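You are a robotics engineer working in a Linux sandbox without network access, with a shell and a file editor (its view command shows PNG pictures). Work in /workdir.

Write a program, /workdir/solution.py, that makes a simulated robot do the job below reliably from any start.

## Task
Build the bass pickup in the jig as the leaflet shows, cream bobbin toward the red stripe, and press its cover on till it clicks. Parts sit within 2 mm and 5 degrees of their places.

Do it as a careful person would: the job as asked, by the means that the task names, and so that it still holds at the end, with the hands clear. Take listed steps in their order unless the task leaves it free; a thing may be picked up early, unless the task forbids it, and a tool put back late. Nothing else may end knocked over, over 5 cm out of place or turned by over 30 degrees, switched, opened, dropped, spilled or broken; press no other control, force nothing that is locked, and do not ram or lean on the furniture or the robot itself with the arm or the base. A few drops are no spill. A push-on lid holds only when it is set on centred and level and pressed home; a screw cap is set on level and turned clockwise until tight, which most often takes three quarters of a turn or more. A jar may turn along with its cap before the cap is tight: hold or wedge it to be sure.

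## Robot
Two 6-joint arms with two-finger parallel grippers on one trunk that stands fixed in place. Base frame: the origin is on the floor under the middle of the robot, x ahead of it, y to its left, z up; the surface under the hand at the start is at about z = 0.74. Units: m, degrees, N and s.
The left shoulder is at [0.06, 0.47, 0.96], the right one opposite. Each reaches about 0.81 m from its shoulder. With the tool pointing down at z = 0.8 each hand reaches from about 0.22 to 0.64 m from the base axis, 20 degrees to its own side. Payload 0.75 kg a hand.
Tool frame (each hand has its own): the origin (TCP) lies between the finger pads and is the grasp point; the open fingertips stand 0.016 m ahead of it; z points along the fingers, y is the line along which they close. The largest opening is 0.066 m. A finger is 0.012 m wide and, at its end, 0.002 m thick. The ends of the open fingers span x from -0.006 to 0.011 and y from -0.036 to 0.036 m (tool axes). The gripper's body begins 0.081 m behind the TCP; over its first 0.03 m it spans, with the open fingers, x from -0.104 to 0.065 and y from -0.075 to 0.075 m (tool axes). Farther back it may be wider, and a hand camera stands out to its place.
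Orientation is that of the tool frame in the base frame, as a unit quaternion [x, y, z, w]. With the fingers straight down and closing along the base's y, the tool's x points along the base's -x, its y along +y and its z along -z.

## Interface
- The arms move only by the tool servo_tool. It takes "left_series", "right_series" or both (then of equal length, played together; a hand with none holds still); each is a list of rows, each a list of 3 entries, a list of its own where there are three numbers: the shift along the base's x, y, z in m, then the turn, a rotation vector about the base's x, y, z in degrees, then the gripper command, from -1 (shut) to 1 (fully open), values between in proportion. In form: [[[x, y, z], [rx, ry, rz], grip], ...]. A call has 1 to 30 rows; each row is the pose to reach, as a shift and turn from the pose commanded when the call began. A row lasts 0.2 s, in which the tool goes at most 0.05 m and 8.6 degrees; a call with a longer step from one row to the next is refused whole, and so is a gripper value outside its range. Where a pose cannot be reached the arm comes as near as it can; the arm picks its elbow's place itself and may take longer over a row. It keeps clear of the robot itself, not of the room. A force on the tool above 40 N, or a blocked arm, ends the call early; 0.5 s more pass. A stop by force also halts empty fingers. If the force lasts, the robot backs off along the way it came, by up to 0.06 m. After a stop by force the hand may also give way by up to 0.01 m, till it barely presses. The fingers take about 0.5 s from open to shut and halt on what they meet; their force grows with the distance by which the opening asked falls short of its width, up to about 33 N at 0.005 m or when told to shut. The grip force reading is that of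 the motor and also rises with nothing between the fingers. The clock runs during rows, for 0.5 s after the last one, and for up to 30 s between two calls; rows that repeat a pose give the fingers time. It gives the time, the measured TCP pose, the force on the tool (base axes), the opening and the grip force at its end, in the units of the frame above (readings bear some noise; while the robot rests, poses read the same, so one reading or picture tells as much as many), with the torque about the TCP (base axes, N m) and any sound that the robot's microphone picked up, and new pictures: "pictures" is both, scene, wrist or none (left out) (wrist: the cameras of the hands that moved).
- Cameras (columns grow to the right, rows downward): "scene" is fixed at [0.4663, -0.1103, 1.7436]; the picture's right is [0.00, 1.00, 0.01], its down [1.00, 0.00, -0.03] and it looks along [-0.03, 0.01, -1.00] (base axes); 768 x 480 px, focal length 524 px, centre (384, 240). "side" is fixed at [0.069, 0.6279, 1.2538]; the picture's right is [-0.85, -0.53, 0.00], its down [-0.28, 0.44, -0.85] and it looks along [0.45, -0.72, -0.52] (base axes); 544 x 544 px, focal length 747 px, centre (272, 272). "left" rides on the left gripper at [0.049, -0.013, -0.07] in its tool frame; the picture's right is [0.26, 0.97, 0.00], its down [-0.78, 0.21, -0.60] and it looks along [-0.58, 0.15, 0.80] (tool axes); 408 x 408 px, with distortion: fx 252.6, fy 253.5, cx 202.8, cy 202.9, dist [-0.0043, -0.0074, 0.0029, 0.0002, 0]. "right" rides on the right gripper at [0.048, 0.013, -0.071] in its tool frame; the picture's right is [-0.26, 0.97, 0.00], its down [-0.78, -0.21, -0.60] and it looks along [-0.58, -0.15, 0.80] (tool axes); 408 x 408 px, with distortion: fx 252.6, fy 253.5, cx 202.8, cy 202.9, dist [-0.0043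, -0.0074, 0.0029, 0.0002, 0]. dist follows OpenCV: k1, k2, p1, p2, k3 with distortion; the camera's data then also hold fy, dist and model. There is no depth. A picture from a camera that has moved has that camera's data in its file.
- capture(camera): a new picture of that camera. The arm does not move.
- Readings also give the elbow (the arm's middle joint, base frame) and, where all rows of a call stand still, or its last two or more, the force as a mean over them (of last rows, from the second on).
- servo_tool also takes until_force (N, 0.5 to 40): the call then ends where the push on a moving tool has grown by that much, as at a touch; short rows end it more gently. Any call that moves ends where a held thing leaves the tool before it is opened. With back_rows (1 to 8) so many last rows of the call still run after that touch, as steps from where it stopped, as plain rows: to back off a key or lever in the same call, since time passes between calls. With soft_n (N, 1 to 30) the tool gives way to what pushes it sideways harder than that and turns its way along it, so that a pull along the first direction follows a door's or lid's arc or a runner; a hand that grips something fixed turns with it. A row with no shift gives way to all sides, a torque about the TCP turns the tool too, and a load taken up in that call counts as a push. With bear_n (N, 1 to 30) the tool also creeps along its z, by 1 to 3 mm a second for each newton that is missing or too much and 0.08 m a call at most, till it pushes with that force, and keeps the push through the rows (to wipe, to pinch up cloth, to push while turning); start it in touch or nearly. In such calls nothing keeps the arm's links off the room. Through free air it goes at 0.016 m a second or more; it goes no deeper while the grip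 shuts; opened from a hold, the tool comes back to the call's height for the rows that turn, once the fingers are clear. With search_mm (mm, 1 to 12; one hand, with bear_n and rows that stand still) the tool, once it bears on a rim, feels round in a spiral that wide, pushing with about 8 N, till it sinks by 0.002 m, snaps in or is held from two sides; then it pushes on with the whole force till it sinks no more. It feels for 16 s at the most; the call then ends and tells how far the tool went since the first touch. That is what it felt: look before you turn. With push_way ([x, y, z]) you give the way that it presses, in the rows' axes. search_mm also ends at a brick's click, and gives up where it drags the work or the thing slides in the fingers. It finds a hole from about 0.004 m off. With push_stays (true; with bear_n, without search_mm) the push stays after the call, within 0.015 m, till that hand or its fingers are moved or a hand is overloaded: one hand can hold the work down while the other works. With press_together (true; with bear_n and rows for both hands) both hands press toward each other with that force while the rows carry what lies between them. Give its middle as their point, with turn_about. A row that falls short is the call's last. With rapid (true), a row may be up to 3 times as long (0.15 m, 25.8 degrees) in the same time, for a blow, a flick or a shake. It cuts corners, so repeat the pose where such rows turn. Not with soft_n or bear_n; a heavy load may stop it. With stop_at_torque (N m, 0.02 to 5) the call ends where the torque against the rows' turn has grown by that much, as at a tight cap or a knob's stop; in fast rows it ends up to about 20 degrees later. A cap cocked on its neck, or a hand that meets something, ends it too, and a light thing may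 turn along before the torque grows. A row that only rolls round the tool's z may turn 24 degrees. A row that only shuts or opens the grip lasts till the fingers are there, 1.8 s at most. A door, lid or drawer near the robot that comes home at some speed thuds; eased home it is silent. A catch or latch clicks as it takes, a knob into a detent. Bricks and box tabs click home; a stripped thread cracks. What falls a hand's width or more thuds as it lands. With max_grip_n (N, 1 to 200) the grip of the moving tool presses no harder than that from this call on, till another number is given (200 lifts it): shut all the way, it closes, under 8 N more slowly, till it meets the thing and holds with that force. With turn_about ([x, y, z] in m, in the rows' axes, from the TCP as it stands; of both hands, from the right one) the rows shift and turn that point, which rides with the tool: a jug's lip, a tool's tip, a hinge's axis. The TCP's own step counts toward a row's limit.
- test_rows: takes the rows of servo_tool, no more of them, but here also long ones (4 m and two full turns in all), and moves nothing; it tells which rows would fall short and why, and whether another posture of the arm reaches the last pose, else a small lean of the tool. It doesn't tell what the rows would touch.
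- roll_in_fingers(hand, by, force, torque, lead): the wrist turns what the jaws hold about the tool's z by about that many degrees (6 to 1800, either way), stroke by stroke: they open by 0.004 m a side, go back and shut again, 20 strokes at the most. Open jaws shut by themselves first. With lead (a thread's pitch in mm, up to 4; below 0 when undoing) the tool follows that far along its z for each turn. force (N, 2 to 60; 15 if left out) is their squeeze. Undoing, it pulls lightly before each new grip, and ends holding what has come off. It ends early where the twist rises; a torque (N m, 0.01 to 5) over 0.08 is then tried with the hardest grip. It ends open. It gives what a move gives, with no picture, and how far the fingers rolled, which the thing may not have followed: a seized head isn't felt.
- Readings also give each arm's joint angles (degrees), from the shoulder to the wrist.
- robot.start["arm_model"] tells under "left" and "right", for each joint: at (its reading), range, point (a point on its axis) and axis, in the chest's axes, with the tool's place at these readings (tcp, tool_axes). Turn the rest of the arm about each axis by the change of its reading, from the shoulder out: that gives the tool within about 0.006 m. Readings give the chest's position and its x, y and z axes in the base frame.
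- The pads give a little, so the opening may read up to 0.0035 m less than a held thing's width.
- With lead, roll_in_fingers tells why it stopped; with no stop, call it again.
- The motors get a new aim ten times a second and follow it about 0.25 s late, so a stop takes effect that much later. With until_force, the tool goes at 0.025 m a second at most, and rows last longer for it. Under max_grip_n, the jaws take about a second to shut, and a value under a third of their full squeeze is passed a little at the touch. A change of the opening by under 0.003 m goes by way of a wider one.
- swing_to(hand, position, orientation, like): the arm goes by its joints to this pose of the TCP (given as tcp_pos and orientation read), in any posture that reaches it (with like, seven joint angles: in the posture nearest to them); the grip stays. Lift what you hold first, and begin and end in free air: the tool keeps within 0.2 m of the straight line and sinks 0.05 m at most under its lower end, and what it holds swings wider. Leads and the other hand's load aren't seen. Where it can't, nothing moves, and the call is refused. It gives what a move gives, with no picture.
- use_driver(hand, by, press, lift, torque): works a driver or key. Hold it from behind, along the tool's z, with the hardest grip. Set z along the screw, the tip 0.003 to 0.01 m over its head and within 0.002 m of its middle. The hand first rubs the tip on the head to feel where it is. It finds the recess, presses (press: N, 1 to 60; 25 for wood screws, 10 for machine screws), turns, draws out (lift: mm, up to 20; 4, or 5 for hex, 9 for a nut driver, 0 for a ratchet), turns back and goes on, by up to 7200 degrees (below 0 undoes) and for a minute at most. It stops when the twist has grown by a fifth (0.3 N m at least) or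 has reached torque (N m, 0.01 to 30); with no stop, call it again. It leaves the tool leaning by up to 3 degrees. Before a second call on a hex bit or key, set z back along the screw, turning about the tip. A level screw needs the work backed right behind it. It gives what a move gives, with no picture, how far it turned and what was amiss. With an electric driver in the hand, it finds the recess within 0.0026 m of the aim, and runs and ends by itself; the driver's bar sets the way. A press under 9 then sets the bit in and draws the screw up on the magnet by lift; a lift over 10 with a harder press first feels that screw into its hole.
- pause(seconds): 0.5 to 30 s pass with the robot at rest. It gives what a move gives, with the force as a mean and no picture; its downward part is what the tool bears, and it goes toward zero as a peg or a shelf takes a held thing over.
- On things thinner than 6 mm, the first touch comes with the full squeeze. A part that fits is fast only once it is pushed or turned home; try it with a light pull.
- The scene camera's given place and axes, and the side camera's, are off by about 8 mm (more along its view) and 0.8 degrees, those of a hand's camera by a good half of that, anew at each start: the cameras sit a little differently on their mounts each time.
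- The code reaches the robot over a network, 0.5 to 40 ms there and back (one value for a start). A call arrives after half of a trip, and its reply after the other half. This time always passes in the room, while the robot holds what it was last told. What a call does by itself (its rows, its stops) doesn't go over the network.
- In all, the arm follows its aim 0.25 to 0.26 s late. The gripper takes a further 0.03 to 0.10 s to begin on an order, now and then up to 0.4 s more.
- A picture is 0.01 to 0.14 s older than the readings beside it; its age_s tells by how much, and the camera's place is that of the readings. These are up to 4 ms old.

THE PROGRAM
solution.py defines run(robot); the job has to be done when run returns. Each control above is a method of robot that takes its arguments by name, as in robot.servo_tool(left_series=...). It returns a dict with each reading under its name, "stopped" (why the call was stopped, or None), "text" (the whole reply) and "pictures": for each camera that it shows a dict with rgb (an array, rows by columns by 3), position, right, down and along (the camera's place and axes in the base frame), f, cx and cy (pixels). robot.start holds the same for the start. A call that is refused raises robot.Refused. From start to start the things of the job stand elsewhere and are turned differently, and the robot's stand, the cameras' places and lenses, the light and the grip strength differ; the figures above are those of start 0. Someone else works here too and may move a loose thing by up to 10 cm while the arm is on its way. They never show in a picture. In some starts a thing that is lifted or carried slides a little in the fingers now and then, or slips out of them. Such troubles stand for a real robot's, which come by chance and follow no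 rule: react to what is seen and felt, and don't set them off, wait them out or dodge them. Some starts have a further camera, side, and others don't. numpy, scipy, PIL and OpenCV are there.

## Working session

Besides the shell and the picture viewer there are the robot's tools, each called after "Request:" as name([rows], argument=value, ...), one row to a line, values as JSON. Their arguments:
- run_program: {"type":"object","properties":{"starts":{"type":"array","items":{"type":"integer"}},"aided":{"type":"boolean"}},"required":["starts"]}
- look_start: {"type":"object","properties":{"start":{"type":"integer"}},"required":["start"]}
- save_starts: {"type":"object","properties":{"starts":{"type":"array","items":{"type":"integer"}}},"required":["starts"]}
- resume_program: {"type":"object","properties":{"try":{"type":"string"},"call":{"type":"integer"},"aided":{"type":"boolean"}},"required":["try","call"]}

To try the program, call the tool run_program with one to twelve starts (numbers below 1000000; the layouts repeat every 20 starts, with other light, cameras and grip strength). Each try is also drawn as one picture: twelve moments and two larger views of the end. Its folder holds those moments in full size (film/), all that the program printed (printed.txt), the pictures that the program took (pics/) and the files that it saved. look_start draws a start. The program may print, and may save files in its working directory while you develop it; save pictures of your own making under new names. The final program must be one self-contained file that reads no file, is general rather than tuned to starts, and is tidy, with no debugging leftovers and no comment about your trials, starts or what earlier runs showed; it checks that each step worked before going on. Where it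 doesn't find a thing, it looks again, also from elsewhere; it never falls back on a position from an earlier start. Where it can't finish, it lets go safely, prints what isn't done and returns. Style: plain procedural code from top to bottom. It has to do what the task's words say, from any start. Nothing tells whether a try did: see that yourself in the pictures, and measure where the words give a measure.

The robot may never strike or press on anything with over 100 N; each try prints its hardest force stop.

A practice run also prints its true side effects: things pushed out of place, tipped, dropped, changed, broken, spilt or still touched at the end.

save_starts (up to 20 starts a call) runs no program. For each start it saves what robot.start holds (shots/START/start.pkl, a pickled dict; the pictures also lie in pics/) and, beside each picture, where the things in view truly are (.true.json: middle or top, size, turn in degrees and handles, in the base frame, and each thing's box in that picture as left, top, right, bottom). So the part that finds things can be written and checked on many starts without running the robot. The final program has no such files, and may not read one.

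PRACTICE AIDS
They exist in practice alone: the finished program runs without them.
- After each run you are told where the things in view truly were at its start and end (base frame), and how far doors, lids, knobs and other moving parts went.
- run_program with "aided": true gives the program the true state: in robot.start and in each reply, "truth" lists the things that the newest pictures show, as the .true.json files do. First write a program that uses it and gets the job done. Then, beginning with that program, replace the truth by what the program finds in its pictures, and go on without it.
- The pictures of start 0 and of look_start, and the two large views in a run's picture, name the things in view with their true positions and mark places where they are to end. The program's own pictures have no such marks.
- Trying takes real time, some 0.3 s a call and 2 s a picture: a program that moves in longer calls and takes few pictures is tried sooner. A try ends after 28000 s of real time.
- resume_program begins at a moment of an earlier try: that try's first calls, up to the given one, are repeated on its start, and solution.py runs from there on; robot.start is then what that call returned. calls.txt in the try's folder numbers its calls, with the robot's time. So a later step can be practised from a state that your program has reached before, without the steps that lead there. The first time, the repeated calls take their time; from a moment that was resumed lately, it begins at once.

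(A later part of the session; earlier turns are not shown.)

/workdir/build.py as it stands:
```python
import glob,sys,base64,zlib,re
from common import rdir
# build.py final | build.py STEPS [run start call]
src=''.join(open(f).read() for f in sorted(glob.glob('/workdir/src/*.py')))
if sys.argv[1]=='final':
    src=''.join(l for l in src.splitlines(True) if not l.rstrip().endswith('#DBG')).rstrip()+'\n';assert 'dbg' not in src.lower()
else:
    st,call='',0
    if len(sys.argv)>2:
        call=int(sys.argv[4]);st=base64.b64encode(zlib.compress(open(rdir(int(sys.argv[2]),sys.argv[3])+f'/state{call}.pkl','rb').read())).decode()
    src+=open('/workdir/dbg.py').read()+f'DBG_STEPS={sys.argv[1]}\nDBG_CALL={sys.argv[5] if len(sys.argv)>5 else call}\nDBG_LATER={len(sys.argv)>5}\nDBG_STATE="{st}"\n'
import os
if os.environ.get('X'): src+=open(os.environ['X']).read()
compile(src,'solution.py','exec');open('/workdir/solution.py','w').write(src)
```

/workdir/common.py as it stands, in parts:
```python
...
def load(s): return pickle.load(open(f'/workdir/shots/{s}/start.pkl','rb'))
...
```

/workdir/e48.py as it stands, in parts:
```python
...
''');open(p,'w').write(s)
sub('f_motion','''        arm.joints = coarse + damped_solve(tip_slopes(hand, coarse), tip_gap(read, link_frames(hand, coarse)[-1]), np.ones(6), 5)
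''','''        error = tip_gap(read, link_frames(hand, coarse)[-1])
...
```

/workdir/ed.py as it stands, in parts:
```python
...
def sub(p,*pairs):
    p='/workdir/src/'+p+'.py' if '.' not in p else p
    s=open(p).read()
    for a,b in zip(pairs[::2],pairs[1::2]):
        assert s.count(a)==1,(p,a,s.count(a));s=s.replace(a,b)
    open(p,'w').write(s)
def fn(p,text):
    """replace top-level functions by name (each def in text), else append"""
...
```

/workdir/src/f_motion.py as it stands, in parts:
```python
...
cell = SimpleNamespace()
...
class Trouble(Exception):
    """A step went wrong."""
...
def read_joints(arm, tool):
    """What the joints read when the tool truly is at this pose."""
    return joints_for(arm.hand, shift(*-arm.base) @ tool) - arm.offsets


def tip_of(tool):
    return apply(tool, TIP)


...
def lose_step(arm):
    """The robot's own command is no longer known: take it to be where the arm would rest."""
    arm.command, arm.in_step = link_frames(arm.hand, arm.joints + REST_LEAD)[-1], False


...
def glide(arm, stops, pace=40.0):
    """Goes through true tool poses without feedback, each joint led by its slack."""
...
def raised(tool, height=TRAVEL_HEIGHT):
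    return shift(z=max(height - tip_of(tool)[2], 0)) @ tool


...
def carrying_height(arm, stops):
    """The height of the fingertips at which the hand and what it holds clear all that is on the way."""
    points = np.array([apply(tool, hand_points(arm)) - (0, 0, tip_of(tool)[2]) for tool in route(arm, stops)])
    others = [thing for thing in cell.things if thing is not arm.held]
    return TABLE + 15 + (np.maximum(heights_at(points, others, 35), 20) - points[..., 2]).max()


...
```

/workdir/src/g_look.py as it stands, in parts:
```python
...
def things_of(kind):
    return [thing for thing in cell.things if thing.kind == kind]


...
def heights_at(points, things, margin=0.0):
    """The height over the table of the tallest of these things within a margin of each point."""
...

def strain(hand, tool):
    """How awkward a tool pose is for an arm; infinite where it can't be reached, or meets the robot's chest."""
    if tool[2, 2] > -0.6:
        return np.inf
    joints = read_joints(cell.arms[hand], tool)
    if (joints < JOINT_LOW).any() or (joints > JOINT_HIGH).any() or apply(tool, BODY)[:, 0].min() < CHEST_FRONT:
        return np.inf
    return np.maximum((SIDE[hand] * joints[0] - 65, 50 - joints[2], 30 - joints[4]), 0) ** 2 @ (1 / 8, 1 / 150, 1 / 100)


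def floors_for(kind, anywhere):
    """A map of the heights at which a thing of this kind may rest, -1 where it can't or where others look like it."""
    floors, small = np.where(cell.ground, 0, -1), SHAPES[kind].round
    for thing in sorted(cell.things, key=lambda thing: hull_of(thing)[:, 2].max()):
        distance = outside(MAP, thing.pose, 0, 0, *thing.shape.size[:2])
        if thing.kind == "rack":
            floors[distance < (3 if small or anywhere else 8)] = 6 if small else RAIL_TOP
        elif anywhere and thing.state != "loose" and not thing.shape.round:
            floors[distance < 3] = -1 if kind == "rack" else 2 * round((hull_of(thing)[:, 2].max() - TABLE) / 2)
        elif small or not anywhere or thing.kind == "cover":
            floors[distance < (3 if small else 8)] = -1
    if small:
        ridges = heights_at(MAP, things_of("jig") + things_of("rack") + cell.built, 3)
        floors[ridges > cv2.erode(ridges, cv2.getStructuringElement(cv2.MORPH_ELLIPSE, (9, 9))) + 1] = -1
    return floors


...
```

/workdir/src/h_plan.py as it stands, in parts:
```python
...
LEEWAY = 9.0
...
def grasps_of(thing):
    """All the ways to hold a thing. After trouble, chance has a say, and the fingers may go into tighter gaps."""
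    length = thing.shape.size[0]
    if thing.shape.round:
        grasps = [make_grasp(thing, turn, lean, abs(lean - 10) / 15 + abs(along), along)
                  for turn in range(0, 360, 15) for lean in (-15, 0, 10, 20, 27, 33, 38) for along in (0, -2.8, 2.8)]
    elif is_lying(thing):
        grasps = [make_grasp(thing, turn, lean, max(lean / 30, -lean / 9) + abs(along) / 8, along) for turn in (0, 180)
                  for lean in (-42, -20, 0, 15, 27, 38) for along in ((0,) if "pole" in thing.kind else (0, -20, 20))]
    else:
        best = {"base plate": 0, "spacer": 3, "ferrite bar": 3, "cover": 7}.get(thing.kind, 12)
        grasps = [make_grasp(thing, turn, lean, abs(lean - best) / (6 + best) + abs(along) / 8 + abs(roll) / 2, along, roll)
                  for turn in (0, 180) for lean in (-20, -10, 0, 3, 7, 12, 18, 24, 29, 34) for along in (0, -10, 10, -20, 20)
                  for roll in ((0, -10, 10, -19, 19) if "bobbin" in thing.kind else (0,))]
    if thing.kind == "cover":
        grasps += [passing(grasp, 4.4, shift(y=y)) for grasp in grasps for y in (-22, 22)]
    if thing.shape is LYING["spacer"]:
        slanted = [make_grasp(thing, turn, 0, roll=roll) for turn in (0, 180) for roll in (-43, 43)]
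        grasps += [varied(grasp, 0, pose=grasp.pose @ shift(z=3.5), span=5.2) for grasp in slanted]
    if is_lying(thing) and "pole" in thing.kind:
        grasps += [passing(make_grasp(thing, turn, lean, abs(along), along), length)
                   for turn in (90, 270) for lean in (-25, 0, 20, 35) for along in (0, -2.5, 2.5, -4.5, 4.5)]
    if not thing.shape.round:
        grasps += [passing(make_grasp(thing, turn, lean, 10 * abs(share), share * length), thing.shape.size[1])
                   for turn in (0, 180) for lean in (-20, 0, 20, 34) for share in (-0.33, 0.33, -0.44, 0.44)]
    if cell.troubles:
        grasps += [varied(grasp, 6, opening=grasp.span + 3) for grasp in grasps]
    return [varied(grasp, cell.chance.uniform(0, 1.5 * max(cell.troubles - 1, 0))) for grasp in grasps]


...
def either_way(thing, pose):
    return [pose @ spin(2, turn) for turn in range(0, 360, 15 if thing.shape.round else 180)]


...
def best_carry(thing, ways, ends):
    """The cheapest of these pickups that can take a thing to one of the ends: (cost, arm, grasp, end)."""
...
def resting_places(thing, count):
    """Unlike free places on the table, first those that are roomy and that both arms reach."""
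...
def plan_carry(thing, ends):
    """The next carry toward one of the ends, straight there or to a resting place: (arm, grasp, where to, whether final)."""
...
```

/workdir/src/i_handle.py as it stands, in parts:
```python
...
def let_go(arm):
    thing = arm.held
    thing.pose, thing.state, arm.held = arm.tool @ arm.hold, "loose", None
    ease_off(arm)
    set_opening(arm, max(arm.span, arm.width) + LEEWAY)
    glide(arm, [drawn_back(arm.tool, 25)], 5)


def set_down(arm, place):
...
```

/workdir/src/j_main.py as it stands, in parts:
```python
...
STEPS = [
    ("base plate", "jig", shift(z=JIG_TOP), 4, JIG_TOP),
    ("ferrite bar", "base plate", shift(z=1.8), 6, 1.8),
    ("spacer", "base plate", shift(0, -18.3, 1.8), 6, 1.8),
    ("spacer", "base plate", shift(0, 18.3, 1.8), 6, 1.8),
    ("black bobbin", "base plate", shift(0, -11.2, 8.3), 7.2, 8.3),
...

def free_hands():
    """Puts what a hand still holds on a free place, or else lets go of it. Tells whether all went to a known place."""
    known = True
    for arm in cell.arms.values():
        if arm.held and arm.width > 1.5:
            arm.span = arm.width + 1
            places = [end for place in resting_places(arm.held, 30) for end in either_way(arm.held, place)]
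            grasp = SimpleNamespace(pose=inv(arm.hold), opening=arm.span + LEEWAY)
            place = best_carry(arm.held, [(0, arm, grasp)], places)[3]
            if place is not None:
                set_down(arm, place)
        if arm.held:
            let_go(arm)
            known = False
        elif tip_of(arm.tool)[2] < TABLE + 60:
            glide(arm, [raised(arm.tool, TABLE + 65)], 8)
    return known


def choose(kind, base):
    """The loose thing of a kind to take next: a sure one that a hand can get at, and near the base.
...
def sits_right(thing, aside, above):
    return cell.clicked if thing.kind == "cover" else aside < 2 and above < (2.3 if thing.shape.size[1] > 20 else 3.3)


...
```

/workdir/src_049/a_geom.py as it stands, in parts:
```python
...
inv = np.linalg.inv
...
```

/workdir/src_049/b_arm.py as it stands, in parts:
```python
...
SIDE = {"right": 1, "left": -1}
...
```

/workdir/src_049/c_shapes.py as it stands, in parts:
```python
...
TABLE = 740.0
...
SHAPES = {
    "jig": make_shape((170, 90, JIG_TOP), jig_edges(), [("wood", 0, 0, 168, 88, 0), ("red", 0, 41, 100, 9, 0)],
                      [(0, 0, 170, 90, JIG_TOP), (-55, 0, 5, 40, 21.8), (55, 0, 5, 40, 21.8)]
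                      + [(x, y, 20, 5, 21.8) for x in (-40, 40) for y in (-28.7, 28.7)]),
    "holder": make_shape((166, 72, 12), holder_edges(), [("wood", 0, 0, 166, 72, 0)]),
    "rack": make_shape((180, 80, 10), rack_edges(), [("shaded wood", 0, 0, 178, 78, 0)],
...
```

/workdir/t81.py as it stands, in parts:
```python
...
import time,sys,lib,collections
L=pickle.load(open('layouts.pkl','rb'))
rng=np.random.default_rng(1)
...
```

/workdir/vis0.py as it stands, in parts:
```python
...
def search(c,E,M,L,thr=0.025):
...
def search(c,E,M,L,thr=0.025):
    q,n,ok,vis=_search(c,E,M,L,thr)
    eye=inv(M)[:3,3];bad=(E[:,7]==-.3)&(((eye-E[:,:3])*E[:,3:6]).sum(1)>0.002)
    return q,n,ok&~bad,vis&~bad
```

```bash
cd /workdir && python - <<'E'
import glob,re,collections,numpy as np
R=collections.defaultdict(list)
for f in glob.glob('runs/04[0-8]*/log.txt'):
    k=None
    for l in open(f):
        m=re.search(r'seated (\D+) \d',l)
        if m:k=m.group(1)
        m=re.search(r'result (\S+) (\S+)',l)
        if m and float(m.group(1))<2:R[k].append((float(m.group(1)),float(m.group(2))))
for k,v in R.items():
    v=np.array(v);print(k,len(v),np.percentile(v[:,0],[50,95,100]).round(1),np.sort(v[:,1])[[0,1,2,len(v)//2,-3,-2,-1]].round(1))
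E
grep -h "out of reach" runs/04[0-8]*/log.txt | cut -c1-220; sed -n 1,21p dbg.py
```

```text
base plate 42 [0.5 0.7 0.8] [-0.1 -0.   0.   0.4  0.8  1.3  1.5]
ferrite bar 44 [0.5 0.9 1.9] [-0.1  0.2  0.2  0.7  2.4  4.2  4.4]
spacer 84 [0.5 0.8 1. ] [-0.1 -0.   0.   0.5  1.1  1.3  1.3]
black bobbin 42 [0.6 1.  1.3] [0.5 0.6 0.6 0.9 1.5 1.6 3.3]
cream bobbin 42 [0.7 1.3 1.8] [0.3 0.4 0.5 0.9 1.3 1.3 1.8]
silver pole 206 [0.2 0.5 1. ] [-3.  -1.9 -1.9 -0.1  1.8  2.3  3.5]
gold pole 188 [0.2 0.4 0.6] [-0.9 -0.9 -0.9  0.3  1.7  1.9  2.7]
cover 34 [0.6 1.1 1.5] [0.5 1.6 1.7 1.9 2.3 2.9 3.3]
[284 t464] TEXT None ['right hand out of reach, approached as far as the arm can: row 5 (row 5: joint 2 at its end (1 is at the shoulder); short by 0.007 m and 3.0 degrees)']
[940 t1262] TEXT None ['right hand out of reach, approached as far as the arm can: row 4 (row 4: joint 2 at its end (1 is at the shoulder); short by 0.013 m and 6.0 degrees)']

# ---- development only
import pickle, traceback, time, base64, zlib
np.set_printoptions(suppress=True, linewidth=220, precision=2)
_D = SimpleNamespace(calls=-1, log=open('log.txt', 'w'), n=0, views=[], truth=None, steer=[])
def dbg_print(*a):
    print(f"[{_D.calls} t{cell.reply['time']:.0f}]", *a, file=_D.log, flush=True)
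def dbg_count():
    _D.calls += 1
def dbg_reply(r):
    _D.calls += 1
    if r.get('truth'): _D.truth = r['truth']
    extra = [l for l in r['text'].split('\n') if not l.startswith(('time', 'left_', 'right_', 'chest', 'picture', 'left joints', 'right joints', 'stops so far'))] if _D.calls else []
    if extra or r.get('stopped'): dbg_print('TEXT', r.get('stopped'), [e[:200] for e in extra][:4])
def dbg_steer(arm, goal, step, lead, before):
    _D.steer.append((_D.calls, arm.hand, step, lead, before, arm.joints, tip_error(arm, goal), arm.bias, cell.reply[arm.hand + '_wrist_force']))
    dbg_print('  st', tip_error(arm, goal), 'z%.1f' % (tip_of(arm.tool)[2] - TABLE), 'lead', lead[1:3], 'Fz', cell.reply[arm.hand + '_wrist_force'][2])
def dbg_fit(tag, view, items, match, off=''):
    _D.n += 1
    dbg_print(f'#{_D.n}', tag, f'{match.found}/{match.seen}', off)
    _D.views.append((_D.n, tag, view.lens, view.pose, np.packbits(view.hidden), [(s.edges.astype(np.float32), s.size, s.round, M) for s, M in items], (_D.truth, getattr(view, 'joints', None), view.arm.hand, {k: v for k, v in cell.reply.items() if k not in ('pictures', 'truth', 'text')})))
```

```bash
cd /workdir && cat > t85.py <<'E'
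from off import *
import time,sys,lib
if sys.argv[1]=='old':
    src=open('src_049/g_look.py').read();exec(src[src.index('def strain'):src.index('def floors_for')],vars(lib))
L=pickle.load(open('layouts.pkl','rb'));log=[]
for s in L:
    vars(cell).update(pickle.loads(L[s]));log.clear();t0=time.time();vars(cell).update(misses=[],troubles=0,chance=np.random.default_rng(0))
    for t in cell.things: t.shape=SHAPES[t.kind];t.sure=True
    n=0
    try:
        for kind,b,place,rim,floor in STEPS:
            base=things_of(b)[0];t=choose(kind,base);final=False
            while not final:
                arm,g,end,final=plan_carry(t,either_way(t,base.pose@place));n+=not final
                a,e=read_joints(arm,t.pose@g.pose),read_joints(arm,end@g.pose)
                if max(a[1],e[1])>62.5: log.append(f"{kind[:2]}{arm.hand[0]}{'!' if final else ''}{a[1]:.0f}/{e[1]:.0f}")
                t.pose=end
            t.state='built';t.pose=base.pose@place
    except Trouble as e: log.append(str(e))
    print(s,'passes',n,*log,flush=True)
E
cat > e49.py <<'E'
from ed import *
sub('g_look','''    return np.maximum((SIDE[hand] * joints[0] - 65, 50 - joints[2], 30 - joints[4]), 0) ** 2 @ (1 / 8, 1 / 150, 1 / 100)
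''','''    excess = np.maximum((SIDE[hand] * joints[0] - 65, joints[1] - 60, 50 - joints[2], 30 - joints[4]), 0)
    return excess ** 2 @ (1 / 8, 1 / 4, 1 / 150, 1 / 100)
''')
sub('f_motion','''    """The height of the fingertips at which the hand and what it holds clear all that is on the way."""''',
'''    """The fingertips' height at which the hand and its load clear all that is on the way, the base plate's pegs too."""''',
'''    return TABLE + 15 + (np.maximum(heights_at(points, others, 35), 20) - points[..., 2]).max()
''','''    pegs = heights_at(points, [thing for thing in others if thing.kind == "base plate"], 35) + 10
    return TABLE + 15 + (np.maximum(heights_at(points, others, 35), pegs.clip(20)) - points[..., 2]).max()
''')
fn('j_main','''def free_hands():
    """Puts what a hand still holds on a free place, or else lets go of it. Tells whether all went to a known place."""
    known = True
    for arm in cell.arms.values():
        if arm.held and arm.width > 1.5:
            arm.span = arm.width + 1
            places = [end for place in resting_places(arm.held, 30) for end in either_way(arm.held, place)]
            grasp = SimpleNamespace(pose=inv(arm.hold), opening=arm.span + LEEWAY)
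            place = best_carry(arm.held, [(0, arm, grasp)], places)[3]
            if place is not None:
                rise_clear(arm)
                set_down(arm, place)
        if arm.held:
            let_go(arm)
            known = False
        rise_clear(arm)
    return known
''')
sub('j_main','''def free_hands():''','''def rise_clear(arm):
    if tip_of(arm.tool)[2] < TABLE + 65:
        glide(arm, [raised(arm.tool, TABLE + 70)], 8)


def free_hands():''','''    return cell.clicked if thing.kind == "cover" else aside < 2 and above < (2.3 if thing.shape.size[1] > 20 else 3.3)
''','''    if thing.kind == "cover":
        return cell.clicked
    return aside < 2 and -4.5 < above < (2.3 if thing.shape.size[1] > 20 else 3.3)
''')
E
python e49.py && python build.py 17 && (python t85.py old > A.txt 2>&1 &) && python t85.py new > B.txt 2>&1; sleep 20; paste -d'\n' A.txt B.txt | cut -c1-200
```

```text
Still running in the background as job /tmp/bash_jobs.1000/d2cee208f6c7 (pid 13945).
```

```bash
cd /workdir && paste -d'\n' A.txt B.txt | cut -c1-200
```

```text
40 passes 5 bll67/48 sil!27/66 gor!64/58
40 passes 6 gor!64/58
44 passes 2 gol!31/65 cor65/39
44 passes 2 gol!31/65
45 passes 1 blr!66/41 gol!42/66 gol!63/61
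45 passes 1 gol!42/66
46 passes 0 blr!65/42 crl!41/65
46 passes 0 crl!40/63
47 passes 3 crl66/61 sir!63/59 gor!63/57
47 passes 3 crl66/61
49 passes 1 fer!56/64 spr!61/66 cor!38/66
49 passes 2
50 passes 0
50 passes 0
52 passes 0
52 passes 0
54 passes 0
54 passes 0
55 passes 0
55 passes 0
56 passes 3 sir!63/58 gor!66/55
56 passes 4
58 passes 0 bll!33/65
58 passes 0
2 passes 0
2 passes 0
8 passes 0 bll!47/66 gol!64/61
8 passes 1
17 passes 1 blr!66/42 crr!63/39 sil!55/66 gor!65/50
17 passes 2
1 passes 0 bll!40/63
1 passes 0
3 passes 0 bll!64/66 crl!44/65 sil!58/64 gol!62/65
3 passes 1 sil!58/64 gol!58/65
11 passes 0 sil!57/63
11 passes 0
13 passes 0 bll!49/65 crl!39/64 sil!48/63
13 passes 0 bll!47/63
```

```bash
cd /workdir && cat > x_trouble.py <<'E'
_steer = steer
_T = SimpleNamespace(rng=None)
def steer(arm, goal, bear=None):
    _T.rng = _T.rng or np.random.default_rng(int(abs(arm.offsets.sum()) * 1e6))
    _steer(arm, goal, bear)
    k = len(cell.built)
    if cell.troubles == 0 and _T.rng.random() < (1 / 200 if 6 <= k < 16 else 1 / 30 if arm.held else 1 / 120):
        lose_step(arm)
        raise Trouble(f'test stop {k} {bool(arm.held)} z{tip_of(arm.tool)[2] - TABLE:.0f}')
E
X=x_trouble.py python build.py 17
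```

```text
(no output)
```

Request:
run_program(starts=[163,170,173,176,177,178])

```text
start 163: the program ran to its end; ended at 1257 s after 1027 calls; force stops 0; side effects: none; picture: runs/052_start163/film.png
truly, at the start (base frame, m): pickup base plate middle [0.395, -0.305, 0.762], turned -81.0 degrees; ferrite bar middle [0.456, -0.295, 0.757], turned -81.0 degrees; spacer strip middle [0.491, -0.29, 0.757], turned -81.0 degrees; spacer strip middle [0.521, -0.285, 0.757], turned -81.0 degrees; cream bobbin middle [0.471, 0.057, 0.746], turned -17.0 degrees; gold pole piece middle [0.568, 0.022, 0.752], turned -80.0 degrees; gold pole piece middle [0.29, -0.12, 0.752], turned -165.0 degrees; gold pole piece middle [0.446, 0.183, 0.752], turned 165.0 degrees; gold pole piece middle [0.305, -0.04, 0.752], turned -30.0 degrees; gold pole piece middle [0.439, 0.105, 0.752], turned -60.0 degrees; black bobbin middle [0.549, 0.211, 0.746], turned 44.0 degrees; silver pole piece middle [0.564, 0.116, 0.752], turned -106.0 degrees; silver pole piece middle [0.296, 0.152, 0.752], turned -92.0 degrees; silver pole piece middle [0.45, 0.21, 0.752], turned 36.0 degrees; silver pole piece middle [0.282, 0.049, 0.752], turned -101.0 degrees; silver pole piece middle [0.369, -0.041, 0.752], turned 35.0 degrees
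truly, at the end (base frame, m): pickup base plate middle [0.477, -0.09, 0.766], turned 90.0 degrees; ferrite bar middle [0.477, -0.089, 0.763], turned 90.0 degrees; spacer strip middle [0.459, -0.09, 0.763], turned -90.0 degrees; spacer strip middle [0.496, -0.09, 0.763], turned -90.0 degrees; cream bobbin middle [0.466, -0.09, 0.773], turned -90.0 degrees; gold pole piece middle [0.466, -0.124, 0.772], turned -79.0 degrees; gold pole piece middle [0.466, -0.09, 0.772], turned -15.0 degrees; gold pole piece middle [0.466, -0.056, 0.772], turned -121.0 degrees; gold pole piece middle [0.466, -0.107, 0.772], turned 89.0 degrees; gold pole piece middle [0.466, -0.073, 0.772], turned 30.0 degrees; black bobbin middle [0.488, -0.09, 0.773], turned 90.0 degrees; silver pole piece middle [0.488, -0.106, 0.772], turned -77.0 degrees; silver pole piece middle [0.488, -0.056, 0.772], turned 134.0 degrees; silver pole piece middle [0.488, -0.072, 0.772], turned 82.0 degrees; silver pole piece middle [0.488, -0.09, 0.772], turned -86.0 degrees; silver pole piece middle [0.488, -0.124, 0.772], turned -163.0 degrees
Trying again: test stop 2 True z28.
Trying again: test stop 4 True z5.
Trying again: test stop 5 True z45.
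Trying again: test stop 16 True z50.
The pickup is built, and its cover has clicked on.

start 170: the program ran to its end; ended at 1379 s after 1094 calls; force stops 0; side effects: none; picture: runs/052_start170/film.png
truly, at the start (base frame, m): pickup base plate middle [0.547, -0.113, 0.748], turned 89.0 degrees; ferrite bar middle [0.455, -0.276, 0.757], turned -76.0 degrees; spacer strip middle [0.489, -0.267, 0.757], turned -76.0 degrees; spacer strip middle [0.519, -0.26, 0.757], turned -76.0 degrees; cream bobbin middle [0.585, 0.273, 0.746], turned 137.0 degrees; gold pole piece middle [0.529, 0.085, 0.752], turned 5.0 degrees; gold pole piece middle [0.346, 0.314, 0.752], turned 5.0 degrees; gold pole piece middle [0.318, 0.274, 0.752], turned -13.0 degrees; gold pole piece middle [0.388, -0.016, 0.752], turned -81.0 degrees; gold pole piece middle [0.428, 0.104, 0.752], turned -88.0 degrees; black bobbin middle [0.495, 0.149, 0.746], turned -34.0 degrees; silver pole piece middle [0.453, 0.211, 0.752], turned -3.0 degrees; silver pole piece middle [0.291, 0.071, 0.752], turned -47.0 degrees; silver pole piece middle [0.488, 0.217, 0.752], turned 178.0 degrees; silver pole piece middle [0.405, 0.034, 0.752], turned -150.0 degrees; silver pole piece middle [0.392, 0.275, 0.752], turned 110.0 degrees
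truly, at the end (base frame, m): pickup base plate middle [0.477, -0.039, 0.766], turned 90.0 degrees; ferrite bar middle [0.478, -0.04, 0.763], turned 90.0 degrees; spacer strip middle [0.459, -0.039, 0.763], turned 90.0 degrees; spacer strip middle [0.496, -0.04, 0.763], turned 90.0 degrees; cream bobbin middle [0.466, -0.04, 0.773], turned 90.0 degrees; gold pole piece middle [0.467, -0.057, 0.772], turned 38.0 degrees; gold pole piece middle [0.466, -0.006, 0.772], turned 25.0 degrees; gold pole piece middle [0.467, -0.023, 0.772], turned -167.0 degrees; gold pole piece middle [0.467, -0.074, 0.772], turned 39.0 degrees; gold pole piece middle [0.467, -0.04, 0.772], turned 14.0 degrees; black bobbin middle [0.488, -0.04, 0.773], turned 90.0 degrees; silver pole piece middle [0.489, -0.04, 0.772], turned -80.0 degrees; silver pole piece middle [0.489, -0.057, 0.772], turned -135.0 degrees; silver pole piece middle [0.489, -0.023, 0.772], turned -129.0 degrees; silver pole piece middle [0.489, -0.074, 0.772], turned -136.0 degrees; silver pole piece middle [0.489, -0.006, 0.772], turned 138.0 degrees
Trying again: the right arm stopped in row 5 (right hand): the held thing left the tool.
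Trying again: the base plate isn't between the fingers.
Trying again: test stop 2 True z28.
Trying again: test stop 4 True z43.
Trying again: test stop 16 True z36.
The pickup is built, and its cover has clicked on.

start 173: the program ran to its end; ended at 1549 s after 1135 calls; force stops 0; side effects: none; picture: runs/052_start173/film.png
truly, at the start (base frame, m): pickup base plate middle [0.355, -0.074, 0.748], turned 25.0 degrees; ferrite bar middle [0.386, -0.33, 0.757], turned -97.0 degrees; spacer strip middle [0.421, -0.334, 0.757], turned -97.0 degrees; spacer strip middle [0.452, -0.338, 0.757], turned -97.0 degrees; cream bobbin middle [0.48, 0.213, 0.746], turned -90.0 degrees; gold pole piece middle [0.309, 0.047, 0.752], turned -87.0 degrees; gold pole piece middle [0.471, 0.027, 0.752], turned 21.0 degrees; gold pole piece middle [0.438, 0.065, 0.752], turned 141.0 degrees; gold pole piece middle [0.534, 0.194, 0.752], turned -136.0 degrees; gold pole piece middle [0.476, 0.059, 0.752], turned 153.0 degrees; black bobbin middle [0.523, 0.064, 0.746], turned -80.0 degrees; silver pole piece middle [0.567, -0.13, 0.752], turned -4.0 degrees; silver pole piece middle [0.39, -0.007, 0.752], turned -50.0 degrees; silver pole piece middle [0.478, 0.116, 0.752], turned 3.0 degrees; silver pole piece middle [0.292, 0.195, 0.752], turned -148.0 degrees; silver pole piece middle [0.287, 0.084, 0.752], turned -60.0 degrees
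truly, at the end (base frame, m): pickup base plate middle [0.476, -0.09, 0.766], turned -90.0 degrees; ferrite bar middle [0.476, -0.09, 0.763], turned 90.0 degrees; spacer strip middle [0.458, -0.09, 0.763], turned 90.0 degrees; spacer strip middle [0.495, -0.089, 0.763], turned 90.0 degrees; cream bobbin middle [0.465, -0.09, 0.773], turned -90.0 degrees; gold pole piece middle [0.309, 0.047, 0.752], turned -87.0 degrees; gold pole piece middle [0.471, 0.027, 0.752], turned 21.0 degrees; gold pole piece middle [0.438, 0.065, 0.752], turned 141.0 degrees; gold pole piece middle [0.534, 0.194, 0.752], turned -136.0 degrees; gold pole piece middle [0.476, 0.059, 0.752], turned 153.0 degrees; black bobbin middle [0.487, -0.089, 0.773], turned -90.0 degrees; silver pole piece middle [0.567, -0.13, 0.752], turned -4.0 degrees; silver pole piece middle [0.39, -0.007, 0.752], turned -50.0 degrees; silver pole piece middle [0.478, 0.116, 0.752], turned 3.0 degrees; silver pole piece middle [0.292, 0.195, 0.752], turned -148.0 degrees; silver pole piece middle [0.287, 0.084, 0.752], turned -60.0 degrees
Trying again: test stop 0 True z22.
Trying again: the left arm stopped in row 8 (left hand): the held thing left the tool.
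Trying again: test stop 5 True z49.
Trying again: the fingers didn't close on the cream bobbin as they should.
Trying again: the fingers didn't close on the cream bobbin as they should.
Trying again: the fingers didn't close on the cream bobbin as they should.
Trying again: the fingers didn't close on the cream bobbin as they should.
Trying again: the fingers didn't close on the cream bobbin as they should.
Trying again: the fingers didn't close on the cream bobbin as they should.
Trying again: the fingers didn't close on the cream bobbin as they should.
Trying again: the cream bobbin isn't where it was.
Trying again: the fingers didn't close on the cream bobbin as they should.
Trying again: the fingers didn't close on the cream bobbin as they should.
Trying again: the fingers didn't close on the cream bobbin as they should.
Trying again: the fingers didn't close on the cream bobbin as they should.
Trying again: the fingers didn't close on the cream bobbin as they should.
Trying again: the fingers didn't close on the cream bobbin as they should.
Trying again: the fingers didn't close on the cream bobbin as they should.
Giving up: the cream bobbin couldn't be put in. Not done: cream bobbin, silver pole, silver pole, silver pole, silver pole, silver pole, gold pole, gold pole, gold pole, gold pole, gold pole, cover

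start 176: the program ran to its end; ended at 1389 s after 889 calls; force stops 0; side effects: none; picture: runs/052_start176/film.png
truly, at the start (base frame, m): pickup base plate middle [0.421, -0.436, 0.748], turned -173.0 degrees; ferrite bar middle [0.455, -0.34, 0.757], turned -93.0 degrees; spacer strip middle [0.49, -0.342, 0.757], turned -93.0 degrees; spacer strip middle [0.521, -0.343, 0.757], turned -93.0 degrees; cream bobbin middle [0.57, 0.092, 0.746], turned -176.0 degrees; gold pole piece middle [0.604, -0.119, 0.752], turned -152.0 degrees; gold pole piece middle [0.407, -0.176, 0.752], turned 90.0 degrees; gold pole piece middle [0.59, 0.152, 0.752], turned -99.0 degrees; gold pole piece middle [0.339, 0.192, 0.752], turned -142.0 degrees; gold pole piece middle [0.468, -0.253, 0.752], turned -161.0 degrees; black bobbin middle [0.399, -0.109, 0.746], turned 138.0 degrees; silver pole piece middle [0.416, -0.262, 0.752], turned 89.0 degrees; silver pole piece middle [0.477, 0.163, 0.752], turned -59.0 degrees; silver pole piece middle [0.343, 0.163, 0.752], turned -83.0 degrees; silver pole piece middle [0.434, -0.198, 0.752], turned -75.0 degrees; silver pole piece middle [0.609, -0.243, 0.752], turned 124.0 degrees
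truly, at the end (base frame, m): pickup base plate middle [0.527, -0.14, 0.766], turned 90.0 degrees; ferrite bar middle [0.527, -0.14, 0.763], turned 90.0 degrees; spacer strip middle [0.509, -0.14, 0.763], turned 90.0 degrees; spacer strip middle [0.545, -0.14, 0.763], turned 90.0 degrees; cream bobbin middle [0.255, 0.399, 0.746], turned -1.0 degrees; gold pole piece middle [0.604, -0.119, 0.752], turned -152.0 degrees; gold pole piece middle [0.407, -0.176, 0.752], turned 90.0 degrees; gold pole piece middle [0.59, 0.152, 0.752], turned -99.0 degrees; gold pole piece middle [0.339, 0.192, 0.752], turned -142.0 degrees; gold pole piece middle [0.468, -0.253, 0.752], turned -161.0 degrees; black bobbin middle [0.538, -0.14, 0.773], turned -90.0 degrees; silver pole piece middle [0.416, -0.262, 0.752], turned 89.0 degrees; silver pole piece middle [0.477, 0.163, 0.752], turned -59.0 degrees; silver pole piece middle [0.343, 0.163, 0.752], turned -83.0 degrees; silver pole piece middle [0.434, -0.198, 0.752], turned -75.0 degrees; silver pole piece middle [0.609, -0.243, 0.752], turned 124.0 degrees
Trying again: test stop 1 True z30.
Trying again: test stop 5 False z9.
Trying again: the cream bobbin isn't where it was.
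Trying again: no loose cream bobbin is in sight.
Trying again: no loose cream bobbin is in sight.
Trying again: no loose cream bobbin is in sight.
Trying again: no loose cream bobbin is in sight.
Trying again: no loose cream bobbin is in sight.
Trying again: no loose cream bobbin is in sight.
Trying again: no loose cream bobbin is in sight.
Trying again: no loose cream bobbin is in sight.
Trying again: no loose cream bobbin is in sight.
Trying again: no loose cream bobbin is in sight.
Trying again: no loose cream bobbin is in sight.
Trying again: no loose cream bobbin is in sight.
Trying again: no loose cream bobbin is in sight.
Trying again: no loose cream bobbin is in sight.
Giving up: the cream bobbin couldn't be put in. Not done: cream bobbin, silver pole, silver pole, silver pole, silver pole, silver pole, gold pole, gold pole, gold pole, gold pole, gold pole, cover

start 177: the program ran to its end; ended at 1304 s after 1036 calls; force stops 0; side effects: none; picture: runs/052_start177/film.png
truly, at the start (base frame, m): pickup base plate middle [0.35, -0.243, 0.748], turned -93.0 degrees; ferrite bar middle [0.466, -0.345, 0.757], turned -87.0 degrees; spacer strip middle [0.501, -0.343, 0.757], turned -87.0 degrees; spacer strip middle [0.532, -0.342, 0.757], turned -87.0 degrees; cream bobbin middle [0.457, 0.041, 0.746], turned 89.0 degrees; gold pole piece middle [0.379, -0.16, 0.752], turned 132.0 degrees; gold pole piece middle [0.446, 0.15, 0.752], turned -128.0 degrees; gold pole piece middle [0.4, -0.087, 0.752], turned 159.0 degrees; gold pole piece middle [0.408, -0.048, 0.752], turned -140.0 degrees; gold pole piece middle [0.564, 0.006, 0.752], turned 124.0 degrees; black bobbin middle [0.504, 0.035, 0.746], turned 86.0 degrees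; silver pole piece middle [0.592, 0.101, 0.752], turned 146.0 degrees; silver pole piece middle [0.568, -0.151, 0.752], turned -31.0 degrees; silver pole piece middle [0.294, -0.01, 0.752], turned -103.0 degrees; silver pole piece middle [0.313, -0.095, 0.752], turned -175.0 degrees; silver pole piece middle [0.427, -0.134, 0.752], turned -108.0 degrees
truly, at the end (base frame, m): pickup base plate middle [0.477, -0.14, 0.766], turned -90.0 degrees; ferrite bar middle [0.477, -0.14, 0.763], turned -90.0 degrees; spacer strip middle [0.496, -0.14, 0.763], turned 90.0 degrees; spacer strip middle [0.459, -0.14, 0.763], turned 90.0 degrees; cream bobbin middle [0.466, -0.139, 0.773], turned 90.0 degrees; gold pole piece middle [0.466, -0.157, 0.772], turned -17.0 degrees; gold pole piece middle [0.466, -0.105, 0.772], turned 170.0 degrees; gold pole piece middle [0.466, -0.174, 0.772], turned 129.0 degrees; gold pole piece middle [0.466, -0.14, 0.772], turned -51.0 degrees; gold pole piece middle [0.466, -0.123, 0.772], turned -161.0 degrees; black bobbin middle [0.488, -0.14, 0.773], turned 90.0 degrees; silver pole piece middle [0.488, -0.106, 0.772], turned 101.0 degrees; silver pole piece middle [0.488, -0.157, 0.772], turned -64.0 degrees; silver pole piece middle [0.488, -0.123, 0.772], turned 109.0 degrees; silver pole piece middle [0.488, -0.14, 0.772], turned -38.0 degrees; silver pole piece middle [0.488, -0.174, 0.772], turned -37.0 degrees
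Trying again: test stop 0 False z3.
Trying again: test stop 3 True z27.
Trying again: test stop 10 True z55.
Trying again: test stop 16 True z51.
The pickup is built, and its cover has clicked on.

start 178: the program ran to its end; ended at 2167 s after 1920 calls; force stops 0; side effects: none; picture: runs/052_start178/film.png
truly, at the start (base frame, m): pickup base plate middle [0.318, 0.007, 0.748], turned -74.0 degrees; ferrite bar middle [0.448, -0.209, 0.757], turned -83.0 degrees; spacer strip middle [0.482, -0.205, 0.757], turned -83.0 degrees; spacer strip middle [0.513, -0.201, 0.757], turned -83.0 degrees; cream bobbin middle [0.294, -0.082, 0.746], turned -83.0 degrees; gold pole piece middle [0.372, -0.096, 0.752], turned -62.0 degrees; gold pole piece middle [0.443, 0.125, 0.752], turned 109.0 degrees; gold pole piece middle [0.285, 0.188, 0.752], turned 105.0 degrees; gold pole piece middle [0.499, 0.094, 0.752], turned 112.0 degrees; gold pole piece middle [0.435, 0.169, 0.752], turned 50.0 degrees; black bobbin middle [0.515, 0.286, 0.746], turned 174.0 degrees; silver pole piece middle [0.395, 0.029, 0.752], turned -170.0 degrees; silver pole piece middle [0.413, 0.084, 0.752], turned 84.0 degrees; silver pole piece middle [0.527, -0.044, 0.752], turned -7.0 degrees; silver pole piece middle [0.455, 0.242, 0.752], turned -58.0 degrees; silver pole piece middle [0.298, 0.089, 0.752], turned -137.0 degrees
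truly, at the end (base frame, m): pickup base plate middle [0.461, -0.041, 0.769], turned -89.0 degrees; ferrite bar middle [0.461, -0.04, 0.766], turned 91.0 degrees; spacer strip middle [0.479, -0.04, 0.764], turned 91.0 degrees; spacer strip middle [0.443, -0.041, 0.769], turned 91.0 degrees; cream bobbin middle [0.294, -0.082, 0.746], turned -83.0 degrees; gold pole piece middle [0.372, -0.096, 0.752], turned -62.0 degrees; gold pole piece middle [0.443, 0.125, 0.752], turned 109.0 degrees; gold pole piece middle [0.285, 0.188, 0.752], turned 105.0 degrees; gold pole piece middle [0.499, 0.094, 0.752], turned 112.0 degrees; gold pole piece middle [0.435, 0.169, 0.752], turned 50.0 degrees; black bobbin middle [0.476, -0.033, 0.774], turned -88.0 degrees; silver pole piece middle [0.395, 0.029, 0.752], turned -170.0 degrees; silver pole piece middle [0.413, 0.084, 0.752], turned 84.0 degrees; silver pole piece middle [0.527, -0.044, 0.752], turned -7.0 degrees; silver pole piece middle [0.455, 0.242, 0.752], turned -58.0 degrees; silver pole piece middle [0.298, 0.089, 0.752], turned -137.0 degrees
Trying again: test stop 3 True z22.
Trying again: the spacer doesn't sit right.
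Trying again: the spacer doesn't sit right.
Trying again: the spacer doesn't sit right.
Trying again: test stop 4 True z41.
Trying again: the black bobbin doesn't sit right.
Trying again: the black bobbin doesn't sit right.
Trying again: the black bobbin doesn't sit right.
Trying again: the black bobbin doesn't sit right.
Trying again: the black bobbin doesn't sit right.
Trying again: the black bobbin doesn't sit right.
Trying again: the black bobbin doesn't sit right.
Trying again: the black bobbin doesn't sit right.
Trying again: no loose black bobbin is in sight.
Trying again: no loose black bobbin is in sight.
Trying again: no loose black bobbin is in sight.
Trying again: no loose black bobbin is in sight.
Trying again: no loose black bobbin is in sight.
Trying again: no loose black bobbin is in sight.
Trying again: no loose black bobbin is in sight.
Giving up: the black bobbin couldn't be put in. Not done: black bobbin, cream bobbin, silver pole, silver pole, silver pole, silver pole, silver pole, gold pole, gold pole, gold pole, gold pole, gold pole, cover
```

```bash
cd /workdir && f(){ grep -v "#[0-9]* survey\| own \|spotted" runs/052_start$1/log.txt | grep -B$3 -A$4 -m1 "$2" | cut -c1-170; echo; }; f 173 "test stop 5" 6 22; f 176 "test stop 5" 8 8
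```

```text
[489 t647]   st [ 0.15 -0.32  1.17 -0.09  0.2  -0.07] z48.3 lead [-2.07 -0.44] Fz -1.2
[491 t648]    slide [-0.07  0.01  0.05  0.08  0.2   0.07]
[491 t648] #163 hold cream bobbin 138/144 [-0.07  0.01  0.05  0.08  0.2   0.07]
[491 t648] #164 track 187/202 [ 0.33 -0.14  0.07 -0.35  0.04 -0.16]
[492 t648]   st [ 1.33  0.99  0.06  0.23 -0.01 -0.09] z49.4 lead [-1.15 -0.44] Fz -0.2
[493 t649]   st [ 0.31  0.04  0.42 -0.09  0.33 -0.08] z49.0 lead [-1.15 -0.44] Fz -0.2
[493 t649] TROUBLE test stop 5 True z49
[494 t650]   st [-0.42 -0.61  1.26 -0.12 -0.02 -0.23] z47.7 lead [-1.15 -0.44] Fz -1.2
[538 t712] survey rack-0(384,-328,173):0.84 crea26(467,-87,90):0.82
[538 t712] MARK cream bobbin
[538 t712] plan cream bobbin 0.6 right [ -7.   0.  25. -19.   0. 179.] [467. -87. 766.  -0.  -0.  90.] True
[541 t729] #177 locate cream bobbin 164/164 [0.18 0.06 1.09 0.01 0.04 0.05]
[544 t733]   st [-3.17 -3.16 -3.23 -0.76  0.3   0.22] z40.2 lead [-1.23  0.73] Fz 1.0
[545 t734]   st [-2.46 -2.64 -2.81 -0.66  0.16  0.2 ] z39.8 lead [-1.46  0.71] Fz 0.1
[546 t734]   st [-1.49 -2.04 -1.72 -0.56  0.01  0.11] z38.7 lead [-1.37  0.73] Fz 1.3
[547 t735]   st [-1.39 -1.88 -1.1  -0.33 -0.31 -0.  ] z38.1 lead [-0.39 -0.16] Fz 5.3
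[548 t736]   st [-1.69 -2.38 -1.24 -0.44 -0.27 -0.13] z38.2 lead [-1.15  1.06] Fz 2.7
[549 t736]   st [-1.84 -2.63 -0.85 -0.49 -0.19 -0.12] z37.9 lead [-2.72  1.21] Fz 1.1
[550 t737]   st [-1.85 -2.7  -0.75 -0.48 -0.14  0.05] z37.8 lead [-1.15  1.28] Fz 6.5
[551 t738]   st [-2.23 -2.75 -0.59 -0.56  0.03  0.09] z37.6 lead [-1.15  1.33] Fz 8.5
[552 t739]   st [-2.08 -2.82 -0.6  -0.62  0.01  0.04] z37.6 lead [-1.15  1.34] Fz 8.5
[553 t739]   st [-2.   -2.73 -0.59 -0.61 -0.    0.04] z37.6 lead [-1.15  1.4 ] Fz 8.4
[554 t740]   st [-1.72 -2.54 -0.61 -0.71  0.17  0.02] z37.6 lead [-1.15  1.48] Fz 8.5
[555 t741]   st [-1.26 -1.25 -1.17 -0.36 -0.06 -0.06] z38.2 lead [-1.15  0.49] Fz 2.3
[556 t742]   st [-0.93 -0.67 -0.75 -0.27 -0.2  -0.05] z37.7 lead [-0.92  0.53] Fz 2.7
[557 t742]   st [-0.84 -0.67 -0.65 -0.26 -0.21 -0.05] z37.7 lead [-1.15  0.53] Fz 3.5
[558 t748] gripped 26.1 24.3 [-0.49  2.03 -1.09 -0.08  0.35  0.06]
[559 t749]   st [-0.03  0.02 -0.11  0.15  0.06 -0.08] z38.4 lead [-1.15  0.53] Fz 1.5
[561 t751] TROUBLE the fingers didn't close on the cream bobbin as they should

[317 t452] gripped 20.8 24.5 [ 0.39  0.89  0.88  0.45 -0.03  0.09]
[320 t454] #142 fresh cream bobbin 145/145 [-0.09  0.05  0.5  -1.05 -0.51 -0.07]
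[326 t472]   st [ 0.6  -0.75 -2.8  -0.05 -0.09 -0.01] z12.6 lead [-0.35 -1.46] Fz 1.0
[327 t472]   st [ 0.23 -0.28  1.29  0.15  0.03  0.05] z9.8 lead [-0.1  -0.44] Fz 1.0
[328 t473]   st [ 0.36 -0.38 -1.04  0.13  0.    0.04] z9.4 lead [-0.09 -0.45] Fz 5.0
[329 t474]   st [ 0.27 -0.24 -1.52  0.14 -0.    0.04] z9.4 lead [-0.08 -0.46] Fz 6.1
[330 t474]   st [ 0.07  0.18 -1.48  0.3  -0.03  0.02] z9.4 lead [ 0.1  -0.44] Fz 4.3
[331 t475]   st [ 0.02  0.15  0.07 -0.01  0.07  0.04] z9.3 lead [-1.15 -0.43] Fz 3.5
[331 t475] TROUBLE test stop 5 False z9
[332 t477] MARK cream bobbin
[332 t477] plan cream bobbin 0.4 right [ -7.   0.  25. -19.   0. 179.] [ 517. -138.  767.   -0.   -0.   90.] True
[338 t493] #143 locate cream bobbin 15/164 [-15.07  20.13   0.38   0.03   0.31  -0.19]
[338 t493] TROUBLE the cream bobbin isn't where it was
[359 t524] TEXT None ['heard: thud']
[377 t543] survey rack-0(451,-338,177):0.88
[377 t543] TROUBLE no loose cream bobbin is in sight
[416 t608] survey rack-0(451,-339,178):0.88
```

```bash
cd /workdir && grep -v "#[0-9]* survey\|spotted\|slide" runs/052_start178/log.txt | grep -B14 -A8 -m1 "test stop 3" | cut -c1-170;echo; grep -v "#[0-9]* survey\|spotted\|slide\| st \[" runs/052_start178/log.txt | grep  -A28 -m1 "test stop 3" | tail -23| cut -c1-170
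```

```text
[243 t332]    own spacer 62 62 [-0.   -0.16  0.02]
[244 t333]   st [-0.28 -0.9  -0.85  0.16  0.23  0.03] z31.0 lead [-1.37  0.6 ] Fz 0.2
[245 t333]   st [-0.26 -0.89 -0.66  0.17  0.23  0.03] z30.8 lead [-1.15 -0.31] Fz 0.0
[246 t334]   st [-0.18 -0.8  -0.56  0.19  0.21  0.03] z30.7 lead [-1.15 -0.31] Fz 0.7
[247 t335]   st [-0.15 -0.59 -0.45  0.2   0.2   0.04] z30.6 lead [-1.15 -0.31] Fz 0.4
[248 t336]   st [-0.2  -0.53 -0.17  0.21  0.2   0.04] z30.3 lead [-1.15 -0.33] Fz -0.2
[249 t336]   st [0.44 0.   0.51 0.31 0.1  0.04] z29.6 lead [-1.15 -0.33] Fz 0.3
[250 t337]   st [ 0.11  0.42  0.79  0.44  0.2  -0.01] z29.3 lead [-1.15 -0.39] Fz -0.4
[251 t338]   st [ 0.21  1.28  0.4   0.8   0.   -0.08] z27.4 lead [-0.35 -0.38] Fz 0.7
[252 t338]   st [-0.03  0.98  1.53  0.53  0.18 -0.04] z24.4 lead [-0.34  0.46] Fz 3.8
[253 t339]   st [-0.02  0.9  -1.51  0.52  0.19 -0.04] z24.4 lead [-0.33 -0.46] Fz 3.9
[254 t340]   st [-0.11  0.76 -1.42  0.51  0.23 -0.15] z24.3 lead [-0.08 -0.45] Fz 5.1
[255 t341]   st [-0.16 -0.4   0.06  0.23  0.24 -0.06] z22.7 lead [ 0.17 -0.45] Fz 4.2
[256 t341]   st [ 0.24 -0.37  0.16  0.23  0.11 -0.03] z21.9 lead [ 0.18 -0.45] Fz 4.1
[256 t341] TROUBLE test stop 3 True z22
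[261 t348]   st [ 0.66  1.57 -0.71  0.47 -0.02  0.02] z3.1 lead [-0.35 -0.4 ] Fz 0.9
[262 t348]   st [-0.51  0.26 -1.21  0.09  0.28 -0.  ] z2.8 lead [-0.34 -0.41] Fz 1.3
[263 t349]   st [-1.4  -0.65 -0.66 -0.16  0.5   0.03] z2.0 lead [-0.09 -0.41] Fz 2.2
[264 t350]   st [ 0.63 -0.59  0.13 -0.17  0.02  0.04] z0.4 lead [-0.08 -0.41] Fz 0.9
[265 t351]   st [ 0.81 -0.45 -0.5  -0.08 -0.06  0.03] z-0.1 lead [-0.07 -0.43] Fz 3.1
[266 t352]   st [ 0.75 -0.31 -0.21 -0.06 -0.07  0.04] z-0.3 lead [-0.06 -0.41] Fz 3.5
[267 t352]   st [ 0.66 -0.39  0.01 -0.06 -0.06  0.04] z-0.6 lead [ 0.1  -0.41] Fz 5.3
[268 t353]   st [-0.02 -0.22 -0.1  -0.01  0.   -0.01] z-0.5 lead [-1.15 -0.4 ] Fz 1.9

[285 t373] #142 hold spacer 41/41 [-0.01 -0.06  0.   -0.01 -0.55  0.  ]
[285 t373] #143 track 62/227 [-0.12  0.21  0.16  0.03 -0.01 -0.17]
[292 t378] #144 hold spacer 41/41 [-0.   -0.02 -0.   -0.   -0.3   0.  ]
[292 t378] #145 track 105/223 [ 1.02  2.87 -0.4   0.07  0.02 -0.04]
[292 t378]    own base plate 35 57 [0.21 0.33 0.05]
[292 t378]    own ferrite bar 51 51 [-0.1  -0.34 -0.02]
[292 t378]    own spacer 62 62 [-0.    0.06  0.05]
[321 t400] peck 6 0.5 10.3 [  0.4   -0.62 -10.83  -0.36  -0.4    0.1 ]
[326 t403] #146 hold spacer 41/41 [ 0.01 -0.03 -0.   -0.   -0.41  0.  ]
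[326 t403] #147 track 144/219 [-0.77  2.09 -0.69  0.09  0.04 -0.11]
[326 t403]    own base plate 43 61 [0.01 0.2  0.12]
[326 t403]    own ferrite bar 48 49 [ 0.01 -0.11  0.05]
[326 t403]    own spacer 64 64 [ 0.13 -0.13  0.04]
[357 t426] wiggle 4.4 [ 1.62  0.78 -4.94  0.69 -0.15 -0.11]
[363 t434] peck 6 0.5 3.9 [-0.07  0.04 -4.37  0.3   0.13  0.01]
[375 t442] #148 hold spacer 41/41 [-0.02 -0.07  0.   -0.01  0.49  0.  ]
[375 t442] #149 track 153/227 [ 0.76 -0.63 -0.48  0.05  0.04 -0.34]
[375 t442]    own base plate 42 58 [0.01 0.03 0.01]
[375 t442]    own ferrite bar 53 53 [ 0.   -0.1   0.09]
[375 t442]    own spacer 64 64 [ 0.11 -0.18  0.  ]
[404 t464] wiggle 6.5 [-0.15 -0.41 -6.97 -0.25 -0.38 -0.  ]
[409 t471] peck 6 0.5 6.1 [-0.07 -0.46 -6.63 -0.11 -0.13 -0.1 ]
[416 t476] #150 hold spacer 36/41 [-0.01 -0.21  0.   -0.    2.75  0.  ]
```

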